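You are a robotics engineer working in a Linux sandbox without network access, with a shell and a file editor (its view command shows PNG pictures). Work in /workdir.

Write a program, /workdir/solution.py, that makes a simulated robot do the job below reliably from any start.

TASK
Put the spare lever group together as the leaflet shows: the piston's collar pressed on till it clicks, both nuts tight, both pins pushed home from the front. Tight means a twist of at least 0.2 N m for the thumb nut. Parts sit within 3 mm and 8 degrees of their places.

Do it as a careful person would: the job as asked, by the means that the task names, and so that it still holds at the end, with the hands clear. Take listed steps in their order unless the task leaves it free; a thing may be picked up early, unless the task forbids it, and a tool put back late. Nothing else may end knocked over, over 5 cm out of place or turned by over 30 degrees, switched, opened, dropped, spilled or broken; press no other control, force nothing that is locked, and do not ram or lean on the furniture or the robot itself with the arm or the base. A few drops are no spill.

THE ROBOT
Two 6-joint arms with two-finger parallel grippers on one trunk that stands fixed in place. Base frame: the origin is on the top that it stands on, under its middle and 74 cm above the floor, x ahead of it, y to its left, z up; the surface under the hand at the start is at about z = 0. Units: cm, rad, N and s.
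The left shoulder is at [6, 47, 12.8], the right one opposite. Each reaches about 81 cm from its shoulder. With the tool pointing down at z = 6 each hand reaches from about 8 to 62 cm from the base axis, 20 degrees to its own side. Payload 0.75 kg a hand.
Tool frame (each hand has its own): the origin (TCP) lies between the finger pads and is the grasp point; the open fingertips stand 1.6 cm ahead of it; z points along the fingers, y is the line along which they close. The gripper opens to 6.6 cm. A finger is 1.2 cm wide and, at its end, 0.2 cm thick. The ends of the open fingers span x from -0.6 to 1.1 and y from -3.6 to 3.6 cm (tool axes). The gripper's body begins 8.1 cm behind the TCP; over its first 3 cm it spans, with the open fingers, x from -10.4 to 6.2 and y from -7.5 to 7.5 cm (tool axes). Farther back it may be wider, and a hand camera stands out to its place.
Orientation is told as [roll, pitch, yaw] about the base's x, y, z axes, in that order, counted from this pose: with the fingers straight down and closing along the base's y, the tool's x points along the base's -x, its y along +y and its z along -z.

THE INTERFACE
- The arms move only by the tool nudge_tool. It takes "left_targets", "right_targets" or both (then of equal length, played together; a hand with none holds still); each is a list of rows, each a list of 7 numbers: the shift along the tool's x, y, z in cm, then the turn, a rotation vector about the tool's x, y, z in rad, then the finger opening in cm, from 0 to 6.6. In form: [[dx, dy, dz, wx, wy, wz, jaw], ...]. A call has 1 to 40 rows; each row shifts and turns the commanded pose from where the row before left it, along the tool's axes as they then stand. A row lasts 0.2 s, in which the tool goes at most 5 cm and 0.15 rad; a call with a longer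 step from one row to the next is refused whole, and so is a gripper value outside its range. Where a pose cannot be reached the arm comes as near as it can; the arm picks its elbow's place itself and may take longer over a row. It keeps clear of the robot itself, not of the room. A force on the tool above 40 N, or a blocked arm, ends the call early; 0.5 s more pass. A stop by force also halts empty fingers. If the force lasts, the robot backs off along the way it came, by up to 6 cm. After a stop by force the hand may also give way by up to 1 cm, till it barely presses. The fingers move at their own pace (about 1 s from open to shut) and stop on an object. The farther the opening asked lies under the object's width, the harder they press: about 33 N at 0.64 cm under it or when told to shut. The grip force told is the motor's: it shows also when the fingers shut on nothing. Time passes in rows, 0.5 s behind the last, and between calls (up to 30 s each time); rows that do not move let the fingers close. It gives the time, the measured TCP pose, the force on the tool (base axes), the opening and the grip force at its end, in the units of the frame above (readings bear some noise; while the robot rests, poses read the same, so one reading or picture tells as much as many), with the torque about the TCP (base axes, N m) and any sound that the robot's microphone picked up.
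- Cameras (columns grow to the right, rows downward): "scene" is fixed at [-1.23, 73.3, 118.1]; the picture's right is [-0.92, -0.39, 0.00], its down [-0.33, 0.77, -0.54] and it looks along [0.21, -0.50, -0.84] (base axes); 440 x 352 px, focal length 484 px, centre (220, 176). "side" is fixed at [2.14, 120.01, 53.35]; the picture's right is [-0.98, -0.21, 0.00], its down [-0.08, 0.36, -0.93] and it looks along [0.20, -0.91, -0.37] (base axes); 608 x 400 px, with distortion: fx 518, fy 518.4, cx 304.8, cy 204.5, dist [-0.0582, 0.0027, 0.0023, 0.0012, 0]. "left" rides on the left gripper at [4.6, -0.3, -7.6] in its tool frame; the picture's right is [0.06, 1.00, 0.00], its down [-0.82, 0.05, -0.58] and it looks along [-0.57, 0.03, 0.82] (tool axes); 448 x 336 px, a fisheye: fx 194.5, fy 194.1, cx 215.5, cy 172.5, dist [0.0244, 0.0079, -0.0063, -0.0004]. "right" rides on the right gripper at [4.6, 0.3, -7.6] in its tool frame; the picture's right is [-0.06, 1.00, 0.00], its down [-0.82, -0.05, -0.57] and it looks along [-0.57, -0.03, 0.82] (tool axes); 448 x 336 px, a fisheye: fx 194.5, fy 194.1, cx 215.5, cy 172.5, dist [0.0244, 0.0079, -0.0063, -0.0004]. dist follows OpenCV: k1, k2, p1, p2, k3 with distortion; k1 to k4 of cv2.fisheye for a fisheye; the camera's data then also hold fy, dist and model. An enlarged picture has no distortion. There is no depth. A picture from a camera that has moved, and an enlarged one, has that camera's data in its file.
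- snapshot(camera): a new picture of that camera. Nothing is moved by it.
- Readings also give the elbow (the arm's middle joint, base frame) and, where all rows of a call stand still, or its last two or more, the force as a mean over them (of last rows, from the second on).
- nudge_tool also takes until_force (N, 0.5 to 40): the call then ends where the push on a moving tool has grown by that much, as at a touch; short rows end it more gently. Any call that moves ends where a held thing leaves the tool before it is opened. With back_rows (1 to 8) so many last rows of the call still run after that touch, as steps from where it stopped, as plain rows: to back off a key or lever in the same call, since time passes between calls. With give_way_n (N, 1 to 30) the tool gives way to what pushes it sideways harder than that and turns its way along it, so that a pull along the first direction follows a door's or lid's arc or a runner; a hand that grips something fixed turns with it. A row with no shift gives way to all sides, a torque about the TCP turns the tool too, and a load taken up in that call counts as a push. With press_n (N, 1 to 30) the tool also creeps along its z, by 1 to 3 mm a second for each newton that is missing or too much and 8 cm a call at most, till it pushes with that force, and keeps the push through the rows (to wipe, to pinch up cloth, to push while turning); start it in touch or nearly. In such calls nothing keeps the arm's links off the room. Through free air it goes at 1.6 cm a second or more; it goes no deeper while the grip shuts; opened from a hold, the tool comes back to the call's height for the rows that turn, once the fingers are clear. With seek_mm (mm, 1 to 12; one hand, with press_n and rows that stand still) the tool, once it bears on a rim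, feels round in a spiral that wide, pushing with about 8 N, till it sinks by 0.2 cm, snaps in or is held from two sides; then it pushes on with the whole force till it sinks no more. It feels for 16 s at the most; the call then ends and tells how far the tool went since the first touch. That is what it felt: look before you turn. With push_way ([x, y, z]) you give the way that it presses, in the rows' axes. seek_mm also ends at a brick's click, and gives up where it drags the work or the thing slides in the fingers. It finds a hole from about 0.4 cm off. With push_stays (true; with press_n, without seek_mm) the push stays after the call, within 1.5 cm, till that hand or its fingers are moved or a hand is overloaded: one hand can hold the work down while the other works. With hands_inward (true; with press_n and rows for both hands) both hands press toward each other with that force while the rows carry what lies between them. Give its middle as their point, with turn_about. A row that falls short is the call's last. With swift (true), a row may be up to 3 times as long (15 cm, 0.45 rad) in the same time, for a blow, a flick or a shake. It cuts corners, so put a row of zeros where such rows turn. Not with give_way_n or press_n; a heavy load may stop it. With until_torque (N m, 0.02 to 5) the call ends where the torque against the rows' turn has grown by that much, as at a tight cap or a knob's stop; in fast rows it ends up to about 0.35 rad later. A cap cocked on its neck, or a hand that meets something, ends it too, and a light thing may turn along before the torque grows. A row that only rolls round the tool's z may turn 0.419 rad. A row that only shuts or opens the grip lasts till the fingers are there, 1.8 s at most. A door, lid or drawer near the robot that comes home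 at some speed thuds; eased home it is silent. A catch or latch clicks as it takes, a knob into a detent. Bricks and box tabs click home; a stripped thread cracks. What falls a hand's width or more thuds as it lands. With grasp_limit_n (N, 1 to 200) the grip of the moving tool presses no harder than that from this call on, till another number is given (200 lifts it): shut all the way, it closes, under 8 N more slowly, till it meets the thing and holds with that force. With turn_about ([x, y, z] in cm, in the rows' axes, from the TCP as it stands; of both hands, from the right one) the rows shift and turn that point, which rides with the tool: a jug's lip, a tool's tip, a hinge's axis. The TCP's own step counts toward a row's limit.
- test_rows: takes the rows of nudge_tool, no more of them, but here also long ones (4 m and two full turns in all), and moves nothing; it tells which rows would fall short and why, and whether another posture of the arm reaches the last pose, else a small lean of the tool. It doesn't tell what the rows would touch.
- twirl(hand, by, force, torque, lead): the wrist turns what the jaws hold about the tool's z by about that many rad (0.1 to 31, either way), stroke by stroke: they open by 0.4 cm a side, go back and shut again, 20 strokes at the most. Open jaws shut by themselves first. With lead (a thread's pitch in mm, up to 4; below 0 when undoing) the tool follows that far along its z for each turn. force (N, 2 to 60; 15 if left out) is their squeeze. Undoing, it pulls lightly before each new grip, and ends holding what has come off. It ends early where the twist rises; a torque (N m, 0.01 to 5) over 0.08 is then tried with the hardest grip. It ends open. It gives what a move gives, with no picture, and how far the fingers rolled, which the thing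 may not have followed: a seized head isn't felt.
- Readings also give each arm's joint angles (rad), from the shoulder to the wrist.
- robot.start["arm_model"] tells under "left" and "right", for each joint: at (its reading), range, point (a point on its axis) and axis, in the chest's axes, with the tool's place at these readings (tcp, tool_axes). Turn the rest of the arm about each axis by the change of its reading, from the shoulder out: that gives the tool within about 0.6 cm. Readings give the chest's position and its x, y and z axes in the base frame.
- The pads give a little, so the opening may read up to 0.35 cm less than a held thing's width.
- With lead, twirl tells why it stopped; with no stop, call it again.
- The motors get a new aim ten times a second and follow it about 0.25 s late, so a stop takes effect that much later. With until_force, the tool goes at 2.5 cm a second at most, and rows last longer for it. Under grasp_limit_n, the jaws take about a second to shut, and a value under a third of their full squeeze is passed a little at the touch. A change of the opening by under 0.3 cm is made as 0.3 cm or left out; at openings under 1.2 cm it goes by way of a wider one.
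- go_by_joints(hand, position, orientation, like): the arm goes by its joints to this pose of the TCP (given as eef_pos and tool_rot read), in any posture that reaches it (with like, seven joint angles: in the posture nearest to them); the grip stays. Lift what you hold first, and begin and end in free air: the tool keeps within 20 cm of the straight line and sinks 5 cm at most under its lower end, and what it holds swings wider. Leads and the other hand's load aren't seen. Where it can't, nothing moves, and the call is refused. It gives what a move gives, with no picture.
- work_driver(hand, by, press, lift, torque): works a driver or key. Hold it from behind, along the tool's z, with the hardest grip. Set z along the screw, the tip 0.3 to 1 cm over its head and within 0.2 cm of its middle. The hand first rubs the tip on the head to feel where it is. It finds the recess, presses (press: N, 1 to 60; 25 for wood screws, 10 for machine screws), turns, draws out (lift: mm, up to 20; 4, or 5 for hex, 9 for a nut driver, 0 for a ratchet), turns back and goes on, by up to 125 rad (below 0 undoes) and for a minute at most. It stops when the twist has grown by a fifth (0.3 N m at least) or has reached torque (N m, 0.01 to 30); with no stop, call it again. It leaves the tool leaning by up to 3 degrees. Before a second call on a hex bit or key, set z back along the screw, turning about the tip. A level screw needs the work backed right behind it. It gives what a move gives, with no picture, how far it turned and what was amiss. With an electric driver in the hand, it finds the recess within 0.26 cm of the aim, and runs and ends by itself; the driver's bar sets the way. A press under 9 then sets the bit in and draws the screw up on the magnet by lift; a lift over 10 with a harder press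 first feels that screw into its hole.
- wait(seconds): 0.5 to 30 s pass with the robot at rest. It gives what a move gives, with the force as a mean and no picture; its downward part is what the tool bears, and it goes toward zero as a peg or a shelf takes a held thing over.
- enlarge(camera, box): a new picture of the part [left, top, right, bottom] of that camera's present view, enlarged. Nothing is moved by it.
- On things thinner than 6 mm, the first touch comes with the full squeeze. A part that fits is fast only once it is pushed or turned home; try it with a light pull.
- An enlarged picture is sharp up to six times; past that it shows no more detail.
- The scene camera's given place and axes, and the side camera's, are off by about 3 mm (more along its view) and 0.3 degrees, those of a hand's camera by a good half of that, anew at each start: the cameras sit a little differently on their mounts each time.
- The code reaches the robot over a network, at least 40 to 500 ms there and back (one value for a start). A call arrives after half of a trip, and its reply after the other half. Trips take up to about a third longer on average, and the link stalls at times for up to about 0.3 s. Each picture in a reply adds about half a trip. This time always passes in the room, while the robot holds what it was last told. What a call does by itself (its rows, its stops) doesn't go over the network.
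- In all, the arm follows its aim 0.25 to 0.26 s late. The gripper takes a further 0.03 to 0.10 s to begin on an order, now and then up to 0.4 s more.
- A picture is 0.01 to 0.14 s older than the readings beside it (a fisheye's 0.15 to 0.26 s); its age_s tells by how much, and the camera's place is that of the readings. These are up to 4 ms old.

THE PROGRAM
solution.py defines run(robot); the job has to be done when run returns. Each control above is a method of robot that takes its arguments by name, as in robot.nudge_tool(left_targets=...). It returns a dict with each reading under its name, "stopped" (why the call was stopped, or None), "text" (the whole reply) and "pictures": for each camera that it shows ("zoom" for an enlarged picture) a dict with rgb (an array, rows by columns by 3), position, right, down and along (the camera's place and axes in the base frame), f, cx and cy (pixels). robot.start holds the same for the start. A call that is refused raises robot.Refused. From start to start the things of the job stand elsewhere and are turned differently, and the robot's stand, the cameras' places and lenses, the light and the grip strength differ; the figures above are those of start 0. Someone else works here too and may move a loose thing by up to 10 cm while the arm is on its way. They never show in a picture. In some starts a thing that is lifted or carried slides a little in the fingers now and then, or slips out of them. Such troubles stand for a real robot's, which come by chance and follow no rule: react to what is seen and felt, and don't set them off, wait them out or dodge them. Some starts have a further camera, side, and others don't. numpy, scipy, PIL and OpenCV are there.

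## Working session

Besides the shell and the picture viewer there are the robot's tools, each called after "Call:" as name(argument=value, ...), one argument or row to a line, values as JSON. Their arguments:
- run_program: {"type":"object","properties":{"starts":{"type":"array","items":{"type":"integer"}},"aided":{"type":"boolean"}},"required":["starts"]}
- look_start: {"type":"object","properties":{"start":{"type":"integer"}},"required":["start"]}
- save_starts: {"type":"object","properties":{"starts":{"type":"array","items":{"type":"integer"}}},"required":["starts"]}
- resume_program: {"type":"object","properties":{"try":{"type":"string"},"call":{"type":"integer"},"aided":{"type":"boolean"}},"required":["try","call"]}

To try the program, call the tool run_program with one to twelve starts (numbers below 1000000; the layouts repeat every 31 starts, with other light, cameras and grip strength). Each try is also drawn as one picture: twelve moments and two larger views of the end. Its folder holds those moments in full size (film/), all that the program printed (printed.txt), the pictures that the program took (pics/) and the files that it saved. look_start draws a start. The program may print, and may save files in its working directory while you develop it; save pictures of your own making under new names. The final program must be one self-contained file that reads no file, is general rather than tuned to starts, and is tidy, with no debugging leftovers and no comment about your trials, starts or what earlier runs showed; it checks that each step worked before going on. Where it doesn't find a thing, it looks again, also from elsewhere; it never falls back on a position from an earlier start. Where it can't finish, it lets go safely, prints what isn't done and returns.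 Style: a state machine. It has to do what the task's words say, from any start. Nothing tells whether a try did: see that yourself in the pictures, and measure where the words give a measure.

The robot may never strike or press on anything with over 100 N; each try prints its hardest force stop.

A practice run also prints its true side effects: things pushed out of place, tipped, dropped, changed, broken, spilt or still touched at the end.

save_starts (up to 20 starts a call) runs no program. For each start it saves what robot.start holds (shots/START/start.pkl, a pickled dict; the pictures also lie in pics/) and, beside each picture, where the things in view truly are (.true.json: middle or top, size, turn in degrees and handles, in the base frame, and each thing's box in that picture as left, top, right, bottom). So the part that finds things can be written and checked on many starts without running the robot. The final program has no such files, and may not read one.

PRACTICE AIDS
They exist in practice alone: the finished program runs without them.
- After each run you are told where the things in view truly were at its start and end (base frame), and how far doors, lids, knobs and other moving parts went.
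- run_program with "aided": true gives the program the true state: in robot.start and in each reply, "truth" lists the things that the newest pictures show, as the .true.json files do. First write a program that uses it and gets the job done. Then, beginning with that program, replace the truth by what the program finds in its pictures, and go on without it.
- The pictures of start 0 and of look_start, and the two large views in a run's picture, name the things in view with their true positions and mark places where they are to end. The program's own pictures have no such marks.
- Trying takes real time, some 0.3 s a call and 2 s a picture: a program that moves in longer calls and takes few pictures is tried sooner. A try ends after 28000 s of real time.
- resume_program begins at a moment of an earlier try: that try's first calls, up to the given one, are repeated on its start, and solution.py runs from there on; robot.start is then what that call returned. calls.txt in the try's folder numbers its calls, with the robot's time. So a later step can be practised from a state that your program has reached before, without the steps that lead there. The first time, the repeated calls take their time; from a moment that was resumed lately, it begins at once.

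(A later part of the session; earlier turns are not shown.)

```bash
cd /workdir; cat src/j_hands.py
```

```text
# ---------------------------------------------------------------- taking, carrying and setting down

SOFT_GRIP_N = 4.0
LOAD_SAG = (0, 0.3, 0.25, 0, 0.15, 0)
LEADS = {PIN: (0, 0, 2.5), LEVER: (POST_X / 2, 0, -0.8)}  # the point of a part that goes in first
AIMS_ASIDE = 0.13 * np.array([(0, 0), (0, 0), (0, 1), (0, -1), (1, 0), (-1, 0)])  # of one try after the other at a gate


def slip(pose, slide, swing):
    """The covariance of a held part's pose if it slides between the fingers, and swings about the line between them."""
    lever = lever_to(pose[:3, 3], PINCH - 0.3 * UP)
    return lever @ np.diag([slide, slide / 6, slide, swing / 4, swing, swing / 4]) ** 2 @ lever.T


class Hands(Finder):
    """The cell with the skills that all parts need."""

    def rooms(self, thing):
        return {arm: self.room(arm, [thing], alone=True) for arm in self.arms}

    def reckon_with(self, kg):
        for arm in self.arms:
            arm.payload = kg

    def look(self, arm, things, points=None, least=0.36):
        """Measure things in one picture from the hand; gives a fit or None for each."""
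        if points is None:
            points = np.vstack([carry(t.world(), HEAD_TOP) if t.kind is HEAD else t.points() for t in things])
        picture = self.picture(arm.camera, points, 190 if things[0].kind is NUT else 90)
        return [self.measure(picture, arm.camera, thing, least) for thing in things]

    def sight(self, arm, thing):
        """Measure a thing that is about to be handled; if it is not near where it was, it is lost."""
        turn_shows = thing.kind.symmetry > 0 or not (thing.berth or stands_up(thing.world()))
        for across, least in ((0.1, 0.36), (1.0, 0.5)):
            self.belief.loosen(thing, spread(across, 0, 0, 0.1 * across * turn_shows))
            if self.look(arm, [thing], least=least)[0]:
                return
        if thing.berth and self.is_hidden(arm.camera, thing):
            raise Trouble(f"the {thing.kind.name} is hidden")
        thing.refuted += [thing.middle()] * thing.astray
        thing.lose()
        raise Trouble(f"the {thing.kind.name} is not where it was")

    def sight_all(self, arm, things):
        for thing, fit in zip(things, self.look(arm, things)):
            if fit is None:
                self.sight(arm, thing)

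    def look_at_load(self, arm, guides=()):
        """See how the part lies in the fingers now; the first of the `guides` has to be seen too."""
        self.belief.loosen(arm.held, slip(arm.held.pose, 0.06, 0.015))
        groups = [[arm.held], guides] if arm.held.kind is PIN else [[arm.held, *guides]]  # a pin is too thin for a wide view
        fits = [fit for things in groups if things for fit in self.look(arm, things)]
        if fits[0] is None and not self.find_load(arm):
            raise Trouble(f"the {arm.held.kind.name} is not seen in the hand")
        if guides and fits[1] is None and not self.is_hidden(arm.camera, guides[0]):
            self.sight(arm, guides[0])

    def find_load(self, arm):
        """Look for a held part that has slid or swung far in the fingers."""
        thing, camera = arm.held, arm.camera
        poses = [shift(*PINCH) @ frame(rot_y(a)) @ shift(*-PINCH) @ thing.pose for a in np.arange(-4, 5) * 0.17]
        picture = self.picture(camera, carry(arm.world(), np.vstack([carry(pose, thing.kind.points) for pose in poses])))
        axes, blockers = in_axes(camera.pose[:3, :3].T), self.blockers(camera, thing)
        fits = [locate(picture, thing.body(), inv(camera.pose) @ pose, axes @ slip(pose, 0.35, 0.07) @ axes.T, blockers, tries=2)
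                for pose in poses]
        best = max((fit for fit in fits if fit and fit.count >= 20), key=lambda fit: fit.score, default=None)
        if best is None or best.score < 0.42:
            return False
        pose = camera.pose @ best.pose
        thing.put(pose, slip(pose, 0.2, 0.05), arm)
        return self.look(arm, [thing])[0] is not None

    def approach(self, arm, goal):
        """Travel to a posture just above the parts, with the other arm out of the way."""
        self.park(self.other(arm))
        self.travel(arm, goal, self.check_table)

    def inspect(self, thing):
        """Look down on a long part that has fallen: it may lie higher, more tilted or farther along than it seemed."""
        arm = min(self.arms, key=lambda arm: norm(thing.middle() - arm.shoulder))
        self.approach(arm, station(arm, *over(arm, thing.middle())))
        self.belief.loosen(thing, spread(1.2, 1.2, 0.08, 0.06))
        self.look(arm, [thing], thing.surroundings(2.5), 0.45)
        thing.correct(np.r_[UP * max(0.0, -thing.points()[:, 2].min()), 0, 0, 0])

    def take(self, thing, move):
        """Come down on a part, looking at it till it is seen to lie still, grip it and lift it into free air."""
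        arm, grip, kind, berth = move.arm, move.grip, thing.kind, thing.berth
        room = self.room(arm, [thing], alone=True)

        def tool():
            return thing.world() @ move.take.turn @ grip.pose

        def back():
            return way_off(kind, thing.world(), grip, berth)

        self.set_jaw(arm, wide_for(grip))
        self.approach(arm, (way_out(arm, tool(), back(), arm.jaw, room, rise=4.0) or move.take.way)[-1])
        if thing.holder:
            self.sight(arm, thing.holder)
        self.sight(arm, thing)
        if kind is PISTON and not berth:
            self.sight_tongue(arm.camera, thing)
        if thing.astray:
            self.creep_down(arm, thing, tool, back)
        for _ in range(5):
            self.settle(arm, shift(*back()) @ tool(), tolerance=0.3, slack=0.5, tries=2, speed=1.2)
            before = thing.middle()
            self.sight(arm, thing)
            if norm(thing.middle() - before) < 0.3:
                break
        self.settle(arm, shift(*back()) @ tool(), way=-unit(back()), tolerance=0.12, slack=0.4)
        arm.lane = unit(back())
        if self.ease(arm, tool(), 0.9) > 0.35:
            raise Trouble(f"the fingers met something beside the {kind.name}")
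        self.settle(arm, tool(), tolerance=0.16, slack=0.17, tries=2)
        out = back()
        self.play(arm, arm.rows_to_rest())
        self.set_jaw(arm, 0.0, grasp_limit_n=SOFT_GRIP_N if kind is SEAL or kind is PIN and berth else 200)
        if not -(0.8 if kind is SEAL else 0.6) < arm.width - grip.width < 0.3:
            if thing.astray:
                thing.lose()
            raise Trouble(f"the grip on the {kind.name} is {arm.width:.2f} cm wide")
        pose, thing.taken_from = inv(arm.world()) @ thing.world() @ move.take.turn, thing.whereabouts()
        pose[1, 3] = inv(grip.pose)[1, 3]
        thing.put(pose, slip(pose, 0.1, 0.03) + spread(0.04, 0.04, 0.012, 0.015), arm)
        arm.held, arm.grip_width = thing, max(arm.width, grip.width)
        arm.doubt_aim(LOAD_SAG)
        if kind is PIN and berth:
            self.draw_out(arm, berth, move.take.turn)
            out = arm.lane = UP
        way = way_out(arm, arm.world(), out, arm.width, room, self.load_of(arm))
        if way is None:
            raise Trouble(f"no way to lift the {kind.name}")
        self.drive(arm, way[1:], 0.8)
        self.look_at_load(arm)

    def creep_down(self, arm, thing, tool, back):
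        """A fallen part may lie close to others: look at them too, and come down between them slowly."""
        for other in [t for t in self.things if not (t is thing or t.lost or t.holder)]:
            if Room(other.solids(), table=False).distance(thing.points()).min() < 5:
                self.look(arm, [other])
        self.sight(arm, thing)
        way = way_out(arm, tool(), back(), arm.jaw, self.room(arm, [thing], alone=True))
        if way is None:
            raise Trouble(f"no room for the hand at the {thing.kind.name}")
        self.settle(arm, arm.pose_at(way[-1]), tolerance=0.15, slack=0.5, tries=3, speed=1.0)
        arm.lane = UP
        if self.ease(arm, shift(*back()) @ tool(), 1.5) > 0.6:
            raise Trouble(f"the hand met something above the {thing.kind.name}")

    def draw_out(self, arm, berth, turn):
        """Pull the lightly held pin from its hole bit by bit; if it binds and its holder follows, put it back."""
        pin, way, start = arm.held, berth.way(), arm.world()
        for pull in (1.0, 2.0, 3.3):
            self.ease(arm, shift(*way * pull - UP * 0.02) @ start, 0.55)
            self.belief.loosen(pin, slip(pin.pose, 0.1, 0.05))
            self.doubt_place(berth, 0.5)
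            picture = self.picture(arm.camera, np.vstack([pin.points(), carry(berth.world(), CUBE * 3.5)]))
            holder_seen = self.measure(picture, arm.camera, berth.holder, 0.45)
            self.measure(picture, arm.camera, pin)
            if not holder_seen or (pin.world() - berth.world())[:3, 3] @ way < pull - 0.65:
                self.ease(arm, start, 0.55)
                self.doubt_place(berth, 0.5)
                self.let_go(arm, berth, turn)
                raise Trouble("the pin does not come out")
        self.play(arm, arm.rows_to_rest() + [STILL] * 3, grasp_limit_n=200)

    def bring(self, arm, place, guides=()):
        """Carry the held part to the start of its way in, and through each gate; gives the turn that it has there."""
        thing, kind = arm.held, arm.held.kind
        stand, drop = stand_with_load(arm, place, self.room(arm, alone=True), 30.0)
        if stand is None:
            raise Trouble(f"the {kind.name} cannot be brought to its place in this grip")

        def tool(distance, aside=(0, 0)):
            return shift(*turn_onto(UP, place.way()) @ (*aside, 0)) @ place.world(distance) @ stand.turn @ inv(thing.pose)

        def lead():
            return carry(thing.pose, LEADS.get(kind, (0, 0, 0)))

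        def reaches(goal, step, within):
            return self.miss(arm, goal, lead(), -place.way())[1] < 0.15 or self.ease(arm, goal, step, lead()) < within

        def passes(gate, end, aside):
            self.look_at_load(arm, guides)
            self.settle(arm, tool(gate + 0.35, aside), lead(), -place.way())
            for distance in place.bends():
                self.ease(arm, tool(distance, aside), 0.7, lead())
            if reaches(tool(max(gate - 0.65, end), aside), 1.2, 0.3) and reaches(tool(end, aside), 0.9, 0.5):
                return True
            self.ease(arm, tool(min(gate + 1.2, place.back)), 1.2, lead())
            self.belief.loosen(thing, slip(thing.pose, 0.1, 0.04))
            self.doubt_after_push(place)
            return False

        self.approach(arm, stand.way[-1])
        self.doubt_place(place)
        self.look_at_load(arm, guides)
        self.settle(arm, tool(place.back), lead(), -place.way(), tolerance=0.25, slack=0.3, tries=2, speed=1.0)
        arm.lane = place.way()
        for gate, end in zip(place.gates, [gate + 0.6 for gate in place.gates[1:]] + [drop]):
            if not any(passes(gate, end, aside) for aside in AIMS_ASIDE):
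                raise Trouble(f"the {kind.name} does not go in")
        if not place.gates:
            reaches(tool(drop), 0.8, 0.5)
        return stand.turn

    def doubt_place(self, place, slid=0.1):
        """What a place stands on may have slid a little."""
        base = place.holder
        while base and base.holder:
            base = base.holder
        if base:
            self.belief.loosen(base, spread(slid, 0, 0, 0.08 * slid))

    def doubt_after_push(self, place):
        self.doubt_place(place)
        if place.slides:
            self.belief.loosen(place.holder, np.diag([0.2 + 0.5 * abs(place.slid()), 0, 0, 0, 0, 0]) ** 2)

    def let_go(self, arm, place, turn):
        """Open the fingers a little, and draw the hand back into free air."""
        thing = arm.held
        self.play(arm, arm.rows_to_rest())
        self.set_jaw(arm, loose_for(arm.grip_width), rows=3, grasp_limit_n=200)
        arm.held = None
        self.reckon_with(0.0)
        arm.doubt_aim(LOAD_SAG)
        if place.holder:
            thing.put(place.pose @ turn, spread(0.05, 0.05, 0.005, 0.02), place.holder, place)
        else:
            thing.put(place.pose @ turn, spread(0.3, 0.02, 0.003, 0.05))
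        self.withdraw(arm, [thing])

    def set_down(self, arm, anyhow=False):
        """Set the held part down on a free spot in a pose of rest, or `anyhow` as it hangs; tells whether it was."""
        thing, room = arm.held, self.room(arm, alone=True)
        with suppress(Trouble):
            self.look_at_load(arm)
        hanging = frame(DOWNWARD) @ thing.pose
        hanging[:3, 3] -= carry(hanging, thing.kind.points).min(0)
        for rest, limit in itertools.product(rests_of(thing.kind, TIPPED) + [hanging] * anyhow, (2.0, 30.0)):
            for spot in free_spots(thing.kind, rest, room, thing.middle()[:2])[::7]:
                stand, drop = stand_with_load(arm, spot, room, limit)
                if stand:
                    self.approach(arm, stand.way[-1])
                    self.ease(arm, spot.world(drop) @ stand.turn @ inv(thing.pose), 0.9)
                    self.let_go(arm, spot, stand.turn)
                    return True
        return False

    def withdraw(self, arm, near):
        """Back off the way the hand came till it is past the things that it is `near`, then go up into free air."""
        load, axis, room = self.load_of(arm), arm.lane, self.room(arm, near)
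        ends = (carry(arm.world(), np.vstack([load, finger_points(arm.width)])) @ axis).min()
        past = max([0.5] + [(t.points() @ axis).max() - ends + 0.6 for t in near])
        past = past if axis[2] > 0.9 else min(past, 3.3)
        for distance in (past, 0.6 * past, 0.3 * past, 0.3):
            way = way_out(arm, arm.world(), axis * distance, arm.width, room, load, rise=2.0)
            if way:
                arm.lane = UP
                return self.drive(arm, way[1:], 1.0)
        raise Trouble(f"no way out for the {arm.name} hand")

    def retreat(self, arm):
        """Get the hand into free air from wherever it was stopped."""
        free = clearance(arm, arm.q, arm.width, self.room(arm), self.load_of(arm)) > FREE_AIR - 0.5
        if free and lowest(arm, arm.q, NO_LOAD) > 8 and (arm.held or arm.jaw > 0 or arm.width < 0.2):
            return
        if not arm.held and arm.jaw < JAW_MAX:
            self.set_jaw(arm, arm.width + 0.8, rows=3, grasp_limit_n=200)
        hand = carry(arm.world(), np.vstack([self.load_of(arm), finger_points(arm.width)]))
        near = [t for t in self.things if t.placed and t is not arm.held
                and Room(t.solids(), table=False).distance(hand).min() < 0.6]
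        try:
            self.withdraw(arm, near)
        except Trouble:
            self.play(arm, [[*map(float, arm.world()[2, :3]), 0.0, 0.0, 0.0]] * 6)
            arm.forget_aim()
            arm.lane = UP

    def check_load(self, arm, place):
        """If the fingers have shut, the part has gone on into the `place` that it was entering, or else it is lost."""
        thing = arm.held
        if (not thing or self.attempt(arm, [STILL] * 3)
                or arm.width > max(arm.grip_width - (1.5 if thing.kind is SEAL else 0.5), 0.2)):
            return
        arm.held, M, rest = None, thing.world(), rest_of(thing.kind)
        below = flat(M[0, 3], M[1, 3], 0, yaw_of(M @ inv(rest))) @ rest
        thing.put(place.pose, spread(0.05, 0.05, 0.005, 0.02), place.holder, place if place.holder else None)
        if not place.has_entered(M):
            over_place, thing.may_have_fallen = norm((M - place.world())[:2, 3]) < 1.5, True
            thing.lose([thing.taken_from, (below, None, None)] + [thing.whereabouts()] * int(over_place))
```

```bash
cd /workdir; cat src/l_job.py
```

```text
# ---------------------------------------------------------------- the job

TRIES_A_STEP = 7
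EASY_REACH = 59.7
SEATED_WITHIN = 0.3, math.radians(6)


class Step:
    """A step of the leaflet: a part to bring to its place, or an `action` on a part that is there."""

    def __init__(self, text, thing, place=None, guides=(), action=None):
        self.text, self.thing, self.place, self.guides, self.action = text, thing, place, list(guides), action
        self.done, self.troubles, self.relays, self.shunned = False, 0, 0, []


class Job:
    """The state machine: each state does its work and gives the next state."""

    def __init__(self, robot):
        self.cell = cell = Fitter(robot)
        head, board, liner, piston = (cell.add(kind) for kind in (HEAD, BOARD, LINER, PISTON))
        low_seal, high_seal, collar, spacer, *nuts = (cell.add(kind) for kind in (SEAL, SEAL, COLLAR, SPACER, NUT, NUT))
        cover, lever, *pins = stocked = [cell.add(kind) for kind, _ in ON_BOARD]
        for thing, (kind, pose) in zip(stocked, ON_BOARD):
            berth = Place(board, pose, 2.9, axis=FRONT) if kind is PIN else None
            thing.put(pose, spread(0.06, 0.03, 0.006, 0.008), board, berth)
        self.head, self.piston, on_rod = head, piston, [head, piston]

        def seat(text, thing, guides, z, *way_in):
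            return Step(text, thing, Place(head, shift(z=z), *way_in), guides)

        self.steps = [
            seat("put the liner in", liner, [head], 3.2, 6.5, 1.15, [5.92]),
            seat("put the piston in", piston, [head], 3.0, 7.2, 0.05, [6.6]),
            seat("put the first seal on", low_seal, on_rod, 3.8, 12.6, 5.75, [12.0, 5.8]),
            seat("put the spacer ring on", spacer, on_rod, 4.6, 11.8, 4.9, [11.2, 5.0]),
            seat("put the second seal on", high_seal, on_rod, 5.4, 11.0, 4.15, [10.4, 4.2]),
            seat("put the collar on", collar, on_rod, 6.2, 10.2, 4.4, [9.6, 7.8]),
            Step("press the collar till it clicks", collar, action=partial(cell.press_collar, collar, piston)),
            seat("put the cover on", cover, on_rod, 9.6, 6.8, 1.85, [6.2, 1.92])]
        for nut, y in zip(nuts, (STUD_Y, -STUD_Y)):
            self.steps += [Step("start a thumb nut", nut, Place(head, shift(0, y, 11.3), 1.2, 0.7), [head]),
                           Step("run a thumb nut down", nut, action=partial(self.turn_nut, nut, cell.run_down))]
        self.steps += [Step("tighten a thumb nut", nut, action=partial(self.turn_nut, nut, cell.tighten))
                       for nut in reversed(nuts)]
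        self.steps += [Step("turn the piston rod into line", piston, action=partial(cell.square_piston, piston)),
                       Step("put the lever on", lever, Place(head, shift(0.08, 0, PIVOT_Z), 2.6, 0.05, [1.8]), on_rod)]
        self.steps += [Step("put a pin in", pin, PinHole(lever, x, slides=x == POST_X), [lever, head])
                       for pin, x in zip(pins, (POST_X, 0.0))]
        self.steps += [Step("push a pin home", pin, action=partial(cell.push_pin, pin)) for pin in reversed(pins)]
        self.step, self.move, self.surveyed, self.state = self.steps[0], None, False, self.survey

    def run(self):
        while self.state:
            try:
                self.state = self.state()
            except Exception as trouble:
                print(f"Trouble while trying to {self.step.text}: {trouble}")
                self.step.troubles += 1
                self.state = {self.give_up: self.finish, self.finish: None}.get(self.state, self.recover)
        undone = [step.text for step in self.steps if not step.done]
        print("Not done: " + "; ".join(undone) if undone else "The lever group is put together.")

    def survey(self):
        self.cell.survey()
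        self.expect_all_found()
        self.surveyed = True
        return self.draw_closer

    def expect_all_found(self):
        if self.cell.missing():
            raise Trouble("not found: " + ", ".join(thing.kind.name for thing in self.cell.missing()))

    def draw_closer(self):
        if min(norm((self.head.pose[:3, 3] - arm.shoulder)[:2]) for arm in self.cell.arms) > EASY_REACH:
            self.cell.draw_closer(self.head)
        return self.choose

    def choose(self):
        cell = self.cell
        for step in self.steps:
            step.done &= step.thing.berth is not None
        if all(step.done for step in self.steps):
            return self.finish
        self.step = step = next(step for step in self.steps if not step.done)
        if max(step.troubles, step.relays) >= TRIES_A_STEP:
            return self.give_up
        if cell.missing():
            return self.search
        if step.action:
            return self.fasten
        if step.thing.berth is step.place:
            return self.check
        return self.fit if any(arm.held for arm in cell.arms) else self.fetch

    def search(self):
        self.cell.search()
        for thing in self.cell.missing():
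            thing.may_have_fallen, thing.refuted = True, []
        self.expect_all_found()
        return self.choose

    def fetch(self):
        cell, thing = self.cell, self.step.thing
        if thing.astray and (thing.kind in (COVER, LEVER) or is_tipped(thing.kind, thing.world())):
            cell.inspect(thing)
        cell.reckon_with(thing.kind.kg)
        move = first_move(thing, self.step.place, cell.rooms(thing), self.step.shunned)
        if move is None:
            return self.make_room
        self.move = move
        cell.take(thing, move)
        return self.fit

    def make_room(self):
        """There is no grip for the step's part; take a loose part that is near it away."""
        cell, thing = self.cell, self.step.thing
        loose = [t for t in cell.things if t is not thing and t.kind in ALIKE and not t.holder]
        for other in sorted(loose, key=lambda t: norm(t.middle() - thing.middle())):
            move = move_away(other, thing.middle(), cell.rooms(other))
            if move:
                self.move = move
                cell.take(other, move)
                return self.fit
        raise Trouble(f"no grip for the {thing.kind.name}")

    def fit(self):
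        cell, step, arm, place = self.cell, self.step, self.move.arm, self.move.place
        thing, home = arm.held, place is step.place
        turn = cell.bring(arm, place, step.guides if home else [])
        if home and thing.kind is NUT:
            cell.start_nut(arm, place, turn)
        cell.let_go(arm, place, turn)
        if home:
            return self.check
        step.relays += 1
        cell.sight(arm, thing)
        return self.choose

    def check(self):
        """See or feel that the part is in its place; if it is not, it is taken again from where it is."""
        cell, step, arm = self.cell, self.step, self.move.arm
        thing, kind = step.thing, step.thing.kind
        if kind is COVER:
            arm, height = cell.press_cover(thing, self.piston)
            step.done = abs(height) < 0.35
            if not step.done:
                thing.put(shift(z=height) @ thing.pose, spread(0.2, 0.3, 0.08, 0.06), thing.holder, thing.berth)
                cell.look(arm, [thing])
        elif kind is PIN:
            cell.doubt_after_push(step.place)
            cell.sight_all(arm, step.guides[::-1])
            step.done = cell.gauge_pin(arm, thing) < 0.8 and step.place.slid() < 0.55
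        elif kind in STACKED:
            cameras = [arm.camera, cell.other(arm).camera, *cell.fixed_cameras]
            step.done = any(cell.sees_stacked(camera, thing) for camera in cameras)
            if not step.done:
                thing.lose([thing.whereabouts(), thing.taken_from])
                raise Trouble(f"the {kind.name} is not seen in the liner")
        else:
            seat = thing.pose
            cell.belief.loosen(thing, spread(0.15 * (kind is LEVER), 0.3, 0.02, 0.02))
            if not cell.look(arm, [*step.guides[:1], thing])[-1]:
                cell.sight(arm, thing)
            off = gap(seat, thing.pose)
            thing.correct(np.r_[UP * max(0.0, -off[2]), 0, 0, 0])
            step.done = max(norm(off[:2]), off[2]) < SEATED_WITHIN[0] and norm(off[3:5]) < SEATED_WITHIN[1]
        if not step.done:
            return self.take_again()
        return self.choose

    def take_again(self):
        print(f"The {self.step.thing.kind.name} is not in its place; taking it again.")
        self.step.troubles += 1
        return self.fetch if self.step.troubles < TRIES_A_STEP else self.give_up

    def fasten(self):
        self.step.action()
        self.step.done = True
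        return self.choose

    def turn_nut(self, nut, how):
        strokes = self.cell.grasp_nut(nut)
        how(strokes)
        self.cell.withdraw(strokes.arm, [nut])

    def recover(self):
        """Get both hands into free air; a part that keeps giving trouble is set down and gripped anew."""
        cell = self.cell
        if self.step.troubles > TRIES_A_STEP + 2:
            return self.give_up
        if self.move and self.step.troubles > 1:
            self.step.shunned.append(self.move)
        for arm in cell.arms:
            cell.check_load(arm, self.move and self.move.place)
            cell.retreat(arm)
            thing = arm.held
            if thing and self.step.troubles % 2 == 0 and cell.set_down(arm):
                cell.sight(arm, thing)
        return self.choose if self.surveyed else self.survey

    def give_up(self):
        for arm in self.cell.arms:
            if arm.held:
                self.cell.set_down(arm, anyhow=True)
        return self.finish

    def finish(self):
        for arm in self.cell.arms:
            self.cell.park(arm)


def run(robot):
    Job(robot).run()
```

```bash
cd /workdir; cat src/i_find.py
```

```text
# ---------------------------------------------------------------- finding the parts

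STATIONS = [(0, 20), (5, 38), (30, 44), (48, 46), (75, 28), (40, 26)]  # degrees inward and cm from the shoulder
NEAR_STATION = (86, 19)  # for what has rolled up to an arm's foot
STATION_HEIGHT = 30.0
LYING_CLEARNESS = 0.72  # the edges of a part that lies on its side show so much less clearly
STACKED = (SEAL, SPACER, COLLAR)
ALIKE = (LINER, PISTON, *STACKED)
HEAD_TOP = np.array([(x, y, z) for x, z in ((-5.6, 15.8), (3.5, 9.1), (-3.5, 9.1)) for y in (-1, 1)] + [
    (0, y, z) for y in (-5.8, 5.8) for z in (9.1, 11.5)])
CIRCLE = np.array([(math.cos(a), math.sin(a), 0.0) for a in np.arange(0, 2 * math.pi, 0.1)])
BOARD_AREA = grid((-10.5, 10.6, 0.4), (-12, 12.1, 0.4), (BOARD_TOP, 1)).reshape(-1, 3)


def station(arm, inward, radius):
    """A posture for looking down on the table."""
    R = rot_z(-math.radians(inward) * np.sign(arm.shoulder[1]))
    return arm_angles(arm.shoulder, frame(R @ DOWNWARD, np.r_[(arm.shoulder + R[:, 0] * radius)[:2], STATION_HEIGHT]))


def over(arm, point):
    """The station from which an arm looks straight down on a point, or as nearly as it can."""
    ahead, inward = (point - arm.shoulder)[:2] * (1, -np.sign(arm.shoulder[1]))
    return math.degrees(math.atan2(inward, ahead)), np.clip(math.hypot(ahead, inward) - 4, 19, 46)


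class Finder(Cell):
    """The cell with the skill of finding things."""

    def park(self, arm):
        q = station(arm, *STATIONS[0])
        if np.abs(arm.q - q).max() > 0.1:
            self.travel(arm, q)

    def rate(self, view, kind, pose, taken):
        """How well a part of this kind near this pose explains the view, and its pose in the camera's axes."""
        back = inv(view.pose())
        turn = {0: 0.01, 1: 0.08, 2: 0.8 if kind is PISTON else 0.1}[kind.symmetry] if stands_up(pose) else 0.15
        axes = in_axes(back[:3, :3])
        cov = axes @ spread(0.6, 0.5 if view.camera.holder else 0.1, 0.03, turn) @ axes.T
        riders = [(back @ pose @ t.pose, t.body()) for t in self.things
                  if t.found and isinstance(t.holder, Thing) and t.holder.kind is kind]
        fit = locate(view.picture, kind.body, back @ pose, cov, riders)
        if fit is None or fit.count < 20:
            return 0.0, None
        clearness = 1.0 if stands_up(pose) else LYING_CLEARNESS
        return fit.score / clearness * view.overlap(kind, view.pose() @ fit.pose, taken), fit.pose

    def spot(self, view, thing, rest, holder=None):
        """Look for a thing in this pose of `rest`, on the table or on the board, and check it in an enlarged picture."""
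        kind, camera = thing.kind, view.camera
        known = self.solids([holder, *(t for t in self.things if t.lost)])
        taken = view.covered(known, 0)
        spots, eye = carry(holder.world(), BOARD_AREA) if holder else WORK_AREA, view.pose()[:3, 3]
        for height in () if stands_up(rest) else (2, 6, 10, 14):  # no clutter may stand on the line of sight
            spots = spots[self.clutter.distance(spots + (eye - spots) * height / max(eye[2], 14)) > 1.0]
        poses = view.likely_poses(kind, rest, spots, taken)
        rated = sorted(((*self.rate(view, kind, pose, taken), pose) for pose in poses), key=lambda r: -r[0])
        for rating, seen, pose in rated[:3]:
            if rating < 0.3:
                break
            rough = view.pose() @ seen
            twins = [t.middle() for t in self.things if t.kind is kind and not t.lost]
            if any(norm(twin - carry(rough, kind.middle)) < 1.4 * kind.radius for twin in twins):
                continue
            close = self.view(camera, carry(rough, kind.points))
            taken = close.covered(known, 0)
            turned_round = flat(*2 * carry(rough, kind.middle)[:2], 0, math.pi) @ rough
            nears = [rough] + [turned_round] * (kind.symmetry == 1 or not stands_up(rest))
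            rating, seen = max((self.rate(close, kind, near, taken) for near in nears), key=lambda r: r[0])
            rivals = [k for k in ALIKE if k is not kind and kind in ALIKE]
            in_view = close.sample(close.open, carry(rough, kind.points)).mean()
            if rating > 0.42 and in_view > 0.7 and all(self.rate(close, k, rough, taken)[0] < rating for k in rivals):
                if self.adopt(close, thing, seen, rest, holder):
                    return True
        return False

    def adopt(self, view, thing, seen, rest, holder):
        """Take a pose in the camera's axes, set level on its top, as the place of a thing."""
        M = view.pose() @ seen
        pose = flat(M[0, 3], M[1, 3], BOARD_TOP if holder else 0.0, yaw_of(M @ inv(rest))) @ rest
        cov = spread(5.0, 0.02, 0.003, 0.3 if thing.kind.symmetry or not stands_up(rest) else 0.01)
        thing.put(inv(holder.world()) @ pose if holder else pose, cov, holder)
        thing.found = bool(self.measure(view.picture, view.camera, thing, 0.45 if stands_up(rest) else 0.38, [seen]))
        return thing.found

    def spot_perched(self, camera, thing):
        """Look for a fallen part that lies on one of the things in sight, or leans on it."""
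        kind, known = thing.kind, [t for t in self.things if not t.lost]
        axes = np.array([t.middle()[:2] for t in known if t.kind in ALIKE]).reshape(-1, 2)
        for support in [t for t in known if not t.holder and self.in_sight(camera, t)]:
            view = self.view(camera, support.surroundings(2 * kind.high[0] * np.array([1, 1, 0])))
            if not self.measure(view.picture, camera, support, 0.3):
                continue
            poses = perches(kind, support, [s for t in known for s in t.solids()])
            poses = poses[(np.linalg.norm(poses[:, None, :2, 3] - axes, axis=2) > 1.2).all(1)]
            high = poses[:, 2, 3] > HIGH_PERCH
            for pose in view.likeliest(kind, poses[high]) + view.likeliest(kind, poses[~high]):
                thing.put(pose, spread(0.3, 0.25, 0.1, 0.01))
                if not self.is_hidden(camera, thing, 0.45) and self.sees_near(camera, thing):
                    return True
                thing.found = False
        return False

    def search_with(self, camera):
        """Look for all that is lost in one new view; gives the view."""
        view = self.view(camera)
        board = next(t for t in self.things if t.kind is BOARD)
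        for thing in self.missing():
            kind, fallen = thing.kind, thing.may_have_fallen
            rests = rests_of(kind, UPSIDE_DOWN, TIPPED) if fallen else rests_of(kind)
            if (kind is NUT and not board.found or fallen and kind in ALIKE and self.spot_perched(camera, thing)
                    or self.seen_at_haunt(camera, thing) or any(self.spot(view, thing, rest) for rest in rests)):
                continue
            if (kind is NUT or thing.haunts and kind not in (HEAD, BOARD)) and board.found and self.in_sight(camera, board):
                self.spot(self.view(camera, board.points()), thing, rests[0], board)
        return view

    def seen_at_haunt(self, camera, thing):
        """Look for a lost thing near the places where it is most likely to be."""
        for (pose, holder, berth), doubt in itertools.product(thing.haunts, (0.2, 1.0)):
            thing.put(pose, doubt ** 2 * spread(1.0, 0.3 if holder else 0.05, 0.08 if holder else 0.03, 0.1), holder, berth)
            sees = self.sees_stacked if berth and thing.kind in STACKED else self.sees_near
            if not thing.lost and sees(camera, thing):
                return True
            thing.found = False
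        return False

    def sees_near(self, camera, thing):
        edge_on = thing.kind in STACKED and abs(unit(thing.middle() - camera.world()[:3, 3]) @ thing.world()[:3, 2]) < EDGE_ON
        return (self.in_sight(camera, thing) and not edge_on and not self.is_hidden(camera, thing)
                and self.measure(self.picture(camera, thing.surroundings(1.5), 60), camera, thing, 0.6)
                and all(norm(thing.middle() - spot) > 1.0 for spot in thing.refuted))

    def sees_stacked(self, camera, ring):
        """Whether a ring tops the stack in the liner, in which dark and bright rings take turns.

        The stack may hang on the piston's boss until the collar is pressed.
        """
        head = ring.holder
        if not camera.lens.shows(camera.lens.project(carry(inv(camera.world()), ring.middle())), 10):
            return False
        view = self.view(camera, carry(head.world(), HEAD_TOP))
        self.belief.loosen(head, spread(0.1, 0, 0, 0.008))
        if not self.measure(view.picture, camera, head):
            return False

        def shades(radius, z):
            points = carry(head.world(), CIRCLE * radius + UP * z)
            seen = view.sample(view.open, points)
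            for pose, body in self.blockers(camera, ring):
                for shape in body:
                    seen &= ~shape.hides(inv(pose)[:3, 3], carry(inv(camera.world() @ pose), points), 0.98)
            return view.sample(view.picture.rgb[..., 0], points[seen])

        lip, face = shades(2.78, LIP_Z), ring.pose[2, 3] + (0.4 if ring.kind is COLLAR else 0.8)
        tops = [shades(1.9, face + hang) for hang in (0.0, 0.6, 1.2, 1.8)]
        return len(lip) > 20 and any(len(top) > 12 and np.mean((top < 0.28 * np.median(lip)) == (ring.kind is SEAL)) > 0.7
                                     for top in tops)

    def sight_tongue(self, camera, piston):
        """Find how the piston is turned, from the flat end of its rod."""
        if not stands_up(piston.world()):
            return
        picture = self.picture(camera, carry(piston.world(), CUBE * 1.4 + (0, 0, 11.6)), 60)
        seen = inv(camera.world()) @ piston.world()
        self.belief.loosen(piston, spread(0, 0, 0, 1.0))
        starts = [seen @ flat(0, 0, 0, a) for a in np.radians(np.arange(-75, 91, 15))]
        if not self.measure(picture, camera, piston, 0.36, starts):
            piston.put(piston.pose, spread(0.15, 0.03, 0.004, 0.1), piston.holder, piston.berth)

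    def in_sight(self, camera, thing):
        uv = camera.lens.project(carry(inv(camera.world()), thing.middle()))
        if camera.holder:
            return abs(uv[0] - camera.lens.centre[0]) < 110 and 20 < uv[1] < camera.lens.centre[1] - 30
        return bool(camera.lens.shows(uv, 10))

    def glance_round(self, camera, most=4):
        """Measure some things that the camera has in sight, the large ones first."""
        near = [t for t in self.things if not t.lost and not t.holder and self.in_sight(camera, t)]
        for thing in near[:most]:
            if self.measure(self.picture(camera, thing.points(), 60), camera, thing, 0.5) and thing.kind is PISTON:
                self.sight_tongue(camera, thing)

    def check_table(self, arm):
        """Make sure from above that the things near the hand still stand where they did."""
        view = self.view(arm.camera)
        near = [t for t in self.things if not (t.lost or t.holder) and norm((t.middle() - arm.world()[:3, 3])[:2]) < 25]
        gone = [thing for thing in near if view.lacks(thing)]
        for thing in gone:
            thing.lose()
        if gone:
            raise Trouble("not in its place: " + ", ".join(thing.kind.name for thing in gone))

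    def missing(self):
        return [t for t in self.things if not t.found]

    def search(self, whole=False):
        """Look for what is lost from more and more places; for the `whole` round, gives all views."""
        views = []
        for arm in self.arms:
            if not arm.held and arm.jaw < JAW_MAX and clearance(arm, arm.q, JAW_MAX, self.room(arm), NO_LOAD) > 1.0:
                self.set_jaw(arm, JAW_MAX, rows=3)
        for camera in [arm.camera for arm in self.arms if not whole] + self.fixed_cameras:
            if whole or self.missing():
                views.append(self.search_with(camera))
        tour = [(arm, where) for arm in self.arms for where in STATIONS + [NEAR_STATION] * (not whole)]
        if any(thing.may_have_fallen for thing in self.missing()):
            head = next(t for t in self.things if t.kind is HEAD)
            tour[:0] = [(arm, over(arm, head.middle())) for arm in self.arms]
        for index, (arm, where) in enumerate(tour):
            if not (whole or self.missing()):
                break
            self.park(self.other(arm))
            if self.route(arm, station(arm, *where)) is not None:
                self.travel(arm, station(arm, *where))
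                self.glance_round(arm.camera)
                views += [self.search_with(camera) for camera in [arm.camera] + self.fixed_cameras[:1] * (index % 2 == 0)]
        return views

    def survey(self):
        """Find the parts, learn how the arms and cameras stand, and map what else is on the table."""
        for arm in () if self.survey_views else self.arms:
            self.park(arm)
            for width in (1.2, 3.0, JAW_MAX):
                self.set_jaw(arm, width, rows=4)
                self.measure_fingers(arm)
        self.survey_views += self.search(whole=not self.survey_views)
        self.clutter = Clutter(self.survey_views, self.stands() + self.solids())
```

```bash
cd /workdir; cat src/h_views.py; grep -n "Clutter" -r src
```

```text
# ---------------------------------------------------------------- what stands out from the table

def grid(*ranges):
    return np.stack(np.meshgrid(*(np.arange(*r) for r in ranges), indexing="ij"), -1).astype(float)


WORK_AREA = grid((2, 60.1, 0.5), (-52, 52.1, 0.5), (0, 1)).reshape(-1, 3)
TALLEST = 19.5  # of the things on the table, but for leaflets and walls
LEAFLET_SLOPE = 0.28  # a leaflet that stands on the table leans back by at least this much
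TILTS = np.array([EYE] + [rot(rot_z(a)[:, 0] * tilt) for tilt in np.arange(1, 13) * 0.1 for a in np.arange(16) * math.pi / 8])
EDGE_ON = 0.3  # a ring that shows less of its face than this looks like any straight edge
HIGH_PERCH = 6.0  # above this a ring may be wedged steeply between the rod and the post


def hues(rgb):
    """How green, how warm and how bright each pixel is."""
    r, g, b = np.log(cv2.GaussianBlur(rgb.astype(np.float32), (0, 0), 0.6) + 3).transpose(2, 0, 1)
    return np.dstack([g - (r + b) / 2, r - b, g])


def perches(kind, support, solids):
    """The poses in which a round part comes to rest on a `support` or leans on it, among these solids."""
    pitch, points = 0.3, support.points()
    low, high = points.min(0) - 2 * kind.high[0], points.max(0) + 2 * kind.high[0]
    spots = grid((low[0], high[0], pitch), (low[1], high[1], pitch), (0, 1))[:, :, 0]
    tops = np.zeros(spots.shape[:2])
    for at, size in solids:
        under = Room([(at, size)], table=False).distance(spots.reshape(-1, 3) + UP * at[2, 3]) <= 0
        tops = np.maximum(tops, under.reshape(tops.shape) * carry(at, CUBE * size[:3])[:, 2].max())
    sole = kind.points[kind.points[:, 2] < 0.05]
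    lifts = np.array([np.max([np.roll(tops, -np.round(p[:2] / pitch).astype(int), (0, 1)) - p[2] for p in sole @ R.T], 0)
                      for R in TILTS])
    spots[..., 2], tilts = lifts.min(0), TILTS[lifts.argmin(0)]
    resting = (spots[..., 2] > 0.1) & (tilts[..., 2, 2] > np.cos(np.where(spots[..., 2] > HIGH_PERCH, 1.15, 0.75)))
    return np.array([frame(R, spot) for R, spot in zip(tilts[resting], spots[resting])])


class View:
    """A picture, with the pixels that show the bare table, dark things, and anything but the robot."""

    def __init__(self, picture, camera, robot_solids):
        self.picture, self.camera = picture, camera
        self.reading = camera.holder and camera.holder.reading.copy()
        self.open = ~self.covered(robot_solids, 2)
        if camera.holder:
            tips = picture.project(carry(inv(camera.pose), [PINCH + (0, s * camera.holder.width / 2, 0) for s in (-1, 1)]))
            v, u = np.indices(self.open.shape)
            margin = 0.03 * picture.f[0]
            between = (u > tips[0, 0] + margin) & (u < tips[1, 0] - margin) & (v < picture.centre[1] + 0.5 * picture.f[0])
            self.open &= between | (v < tips[:, 1].min() - margin)
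        hue = hues(picture.rgb)
        if camera.table_hue is None:
            seen = self.sample(hue, WORK_AREA[::7])[self.sample(self.open, WORK_AREA[::7])]
            near = (seen[:, 0] > 0.07) & (seen[:, 0] < 0.25) & (seen[:, 1] < 0.8)
            for _ in range(3):
                camera.table_hue = np.median(seen[near], 0) if near.any() else None
                near = near.any() and (np.abs(seen - camera.table_hue) < (0.05, 0.12, 0.6)).all(1)
        off = hue - (9.0 if camera.table_hue is None else camera.table_hue)
        unlike = (off[..., 0] / 0.06) ** 2 + (off[..., 1] / 0.16) ** 2
        like = ((unlike < 0.5) & (np.abs(off[..., 2]) < 0.7)).astype(np.float32)
        shade = cv2.GaussianBlur(off[..., 2].astype(np.float32) * like, (0, 0), 9) / (cv2.GaussianBlur(like, (0, 0), 9) + 0.01)
        lighter = off[..., 2] - shade
        self.table = unlike + (lighter / 0.42) ** 2 < 1
        self.dark = ~self.table & (lighter < -0.1) & (off[..., 1] < 0.3 + 0.3 * lighter ** 2)

    def pose(self):
        """Where the camera was, by what is known now."""
        arm = self.camera.holder
        return arm.pose_at(self.reading + arm.offsets) @ self.camera.pose if arm else self.camera.pose

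    def sample(self, image, points):
        """The image's values at points of the base frame; zero for those outside the picture."""
        local = carry(inv(self.pose()), points)
        uv = self.picture.project(local)
        inside = self.picture.shows(uv, 1) & (local[..., 2] > 1)
        u, v = np.moveaxis(np.round(uv * inside[..., None]).astype(int), -1, 0)
        return image[v, u] * inside.reshape(inside.shape + (1,) * (image.ndim - 2))

    def covered(self, solids, margin):
        """The pixels that these solids cover."""
        image, back = np.zeros(self.picture.rgb.shape[:2], np.uint8), inv(self.pose())
        for solid in solids:
            points = carry(back, solid_skin(solid, 3.0))
            uv = self.picture.project(points[points[:, 2] > 0.2 * np.linalg.norm(points, axis=1)])
            if len(uv) > 2:
                cv2.fillConvexPoly(image, cv2.convexHull(np.round(uv).astype(np.int32)), 1)
        return cv2.dilate(image, np.ones((2 * margin + 1,) * 2)) > 0

    def marks(self, kind):
        """The pixels that may show a part of this kind."""
        if kind in (SEAL, NUT):
            return self.dark
        return ~self.table & ~self.dark if kind is SPACER else ~self.table

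    def lacks(self, thing):
        """Whether the bare table shows where a thing is believed to stand."""
        points = thing.points()
        seen = self.sample(self.open, points)
        bare = self.sample(cv2.erode(self.table.astype(np.uint8), np.ones((3, 3))) > 0, points)
        return seen.mean() > 0.5 and bare[seen].mean() > (0.15 if thing.kind in (HEAD, BOARD) else 0.5)

    def likely_poses(self, kind, rest, spots, taken):
        """Poses at which a thing in its pose of `rest` is all marked, with little that is marked round its foot."""
        marks, usable = self.marks(kind), self.open & ~taken
        play = max(1, round(0.3 * self.picture.f[0] / max(self.pose()[2, 3], 40.0)))
        wide = cv2.dilate(marks.astype(np.uint8), np.ones((2 * play + 1,) * 2)) > 0
        body = carry(rest, kind.points)
        inner = body[np.random.default_rng(0).permutation(len(body))[:60]]
        foot = body[body[:, 2] < body[:, 2].min() + 1.3] * (1, 1, 0)
        ways = np.array([rot_z(a)[:, 0] for a in np.arange(24) * math.pi / 12])
        rim = np.array([foot[r > r.max() - 0.02].mean(0) for r in ways @ foot.T]) + ways
        span = 0.0 if stands_up(rest) and kind.symmetry != 1 and kind is not COVER else math.pi * (1 if kind is COVER else 2)
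        spots = spots[::1 if kind.radius < 10 else 3]
        spots = spots[self.sample(wide & usable, spots + inner[np.argmin(np.linalg.norm(inner, axis=1))])]
        eye, rated = self.pose()[:3, 3], []
        for yaw in np.arange(0, span + 0.01, 1.1 / min(kind.radius, 11.0)):
            R, here = rot_z(yaw).T, spots
            for point in inner[:12] @ R:
                here = here[~self.sample(self.open & ~wide, here + point)]
            here = here[self.sample(usable, here[:, None] + inner[:12] @ R).mean(1) > 0.6]
            sight = eye - here
            facing = -(sight @ (ways @ R).T) * body[:, 2].max() < sight[:, 2:]
            bare = (self.sample(usable & ~marks, here[:, None] + rim @ R) & facing).sum(1) / facing.sum(1)
            here, bare = here[bare > 0.35], bare[bare > 0.35]
            seen = self.sample(usable, here[:, None] + inner @ R)
            filled = (self.sample(wide, here[:, None] + inner @ R) & seen).sum(1) / (seen.sum(1) + 0.5)
            score = filled ** 4 * bare
            rated += [(score[i], flat(*here[i], yaw) @ rest) for i in np.argsort(-score)[:20 if span else 400]]
        picked, shapes, large = [], np.full((1, *inner.shape), np.inf), kind.radius > 10
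        for score, pose in sorted(rated, key=lambda r: -r[0]):
            if score < 0.3 or len(picked) == (20 if large else 50):
                break
            if np.linalg.norm(shapes - carry(pose, inner), axis=2).mean(1).min() > max(2.2, 0.4 * kind.radius):
                picked.append(pose)
                shapes = np.vstack([shapes, carry(pose, inner)[None]])
        return picked if large else sorted(picked, key=lambda pose: -self.overlap(kind, pose, taken))[:6]

    def likeliest(self, kind, poses):
        """The few of these poses, well apart, at which a ring's edges and its marks show best; it is not seen edge on."""
        back, sight = inv(self.pose()), poses[:, :3, 3] - self.pose()[:3, 3]
        poses = poses[np.abs((poses[:, :3, 2] * sight).sum(1)) > EDGE_ON * np.linalg.norm(sight, axis=1)]
        if not len(poses):
            return []
        points, tangents = edge_samples(self.picture, kind.body, back @ shift(*poses[:, :3, 3].mean(0)), (), 4, 70)

        def placed(local):
            return local @ poses[:, :3, :3].transpose(0, 2, 1) + poses[:, None, :3, 3]

        uv, ahead = (self.picture.project(carry(back, placed(p))) for p in (points, points + 0.01 * tangents))
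        nearness = self.picture.edge_nearness(uv, (ahead - uv)[..., ::-1] * (-1, 1), 3)
        marked = self.sample(self.marks(kind) & self.open, placed(kind.points[::5] * (0.85, 0.85, 1)))
        scores, picked = nearness.sum(1) / max(len(points), 1) * marked.mean(1), []
        while scores.max() > 0.3 and len(picked) < 3:
            picked.append(poses[scores.argmax()])
            scores[np.linalg.norm(poses[:, :3, 3] - picked[-1][:3, 3], axis=1) < 1.5] = 0
        return picked

    def overlap(self, kind, pose, others):
        """How well the marked pixels at and round a thing match its outline, from 0 to 1."""
        eye, body = self.pose()[:3, 3], carry(pose, kind.points)
        shadow = eye + (body - eye) * eye[2] / np.maximum(eye[2] - body[:, 2:], 5.0)
        pitch = max(0.15, np.ptp(shadow, axis=0).max() / 90)
        spots = grid(*((low - 1.5, high + 1.5, pitch) for low, high in zip(shadow.min(0)[:2], shadow.max(0))), (0, 1))[:, :, 0]
        local = carry(inv(pose), spots.reshape(-1, 3))
        inside = np.any([s.hides(carry(inv(pose), eye), local, 1.01) for s in kind.body], 0).reshape(spots.shape[:2])
        near = (ndimage.distance_transform_edt(~inside) * pitch < 1.3) & self.sample(self.open & ~others, spots)
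        marked = self.sample(self.marks(kind), spots) & near
        return (inside & marked).sum() / max((inside & near | marked).sum(), 1)


class Unsurveyed:
    """Before the table has been seen, something tall may stand anywhere on it."""

    @staticmethod
    def distance(points):
        return outside(points[:, 2] - TALLEST, 14.0 - points[:, 0])


class Clutter:
    """The things that are no part of the job, as the space that no view shows to be empty."""

    LOW, HIGH = np.array([4.0, -66.0, 0.0]), np.array([74.0, 66.0, 29.0])

    def __init__(self, views, known):
        cells = grid(*zip(self.LOW, self.HIGH))
        empty = np.zeros(cells.shape[:3], bool)
        for view in views:
            bare = ndimage.distance_transform_edt(view.table & view.open) / view.picture.f[0]
            empty |= view.sample(bare, cells) * np.linalg.norm(cells - view.pose()[:3, 3], axis=-1) > 0.6
        foreign = sum(view.sample(~view.table & view.open & ~view.covered(known, 3), cells[:, :, 0]) * 1 for view in views)
        apart = Room(known, table=False).distance(cells[:, :, 0].reshape(-1, 3)).reshape(foreign.shape) > 2.0
        foot = ndimage.binary_opening(~empty[:, :, 0] & (foreign >= 2) & apart, np.ones((2, 2)))
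        standing = foot[:, :, None] & (np.cumsum(empty, 2) == 0)
        walls = ndimage.maximum_filter(ndimage.uniform_filter(foot * 1.0, 19, mode="nearest") > 0.88, 25)
        towers = ndimage.binary_opening(standing[:, :, 9] & ~walls, np.ones((4, 4)))
        overhang = (ndimage.distance_transform_edt(~towers) < 5.5) & towers.any() & apart
        hanging = ndimage.binary_opening(~empty & overhang[:, :, None] & (cells[..., 2] > 8), np.ones((2, 2, 2)))
        leaning = np.dstack([np.roll(foot, int(z * LEAFLET_SLOPE), 0) for z in cells[0, 0, :, 2]])
        self.solid = np.where(walls[:, :, None], standing & leaning, standing & (cells[..., 2] <= TALLEST))
        self.solid |= hanging & (cells[..., 2] <= TALLEST) & (leaning | ~standing | ~walls[:, :, None])
        self.field = ndimage.distance_transform_edt(~self.solid) - 0.5

    def distance(self, points):
        inside = np.clip(points, self.LOW, self.HIGH - 1)
        near = ndimage.map_coordinates(self.field, (inside - self.LOW).T, order=1)
        return np.maximum(near, np.hypot(np.maximum(near, 0), np.linalg.norm(points - inside, axis=1)) - 0.01)
src/i_find.py:229:        self.clutter = Clutter(self.survey_views, self.stands() + self.solids())
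src/h_views.py:179:class Clutter:
```

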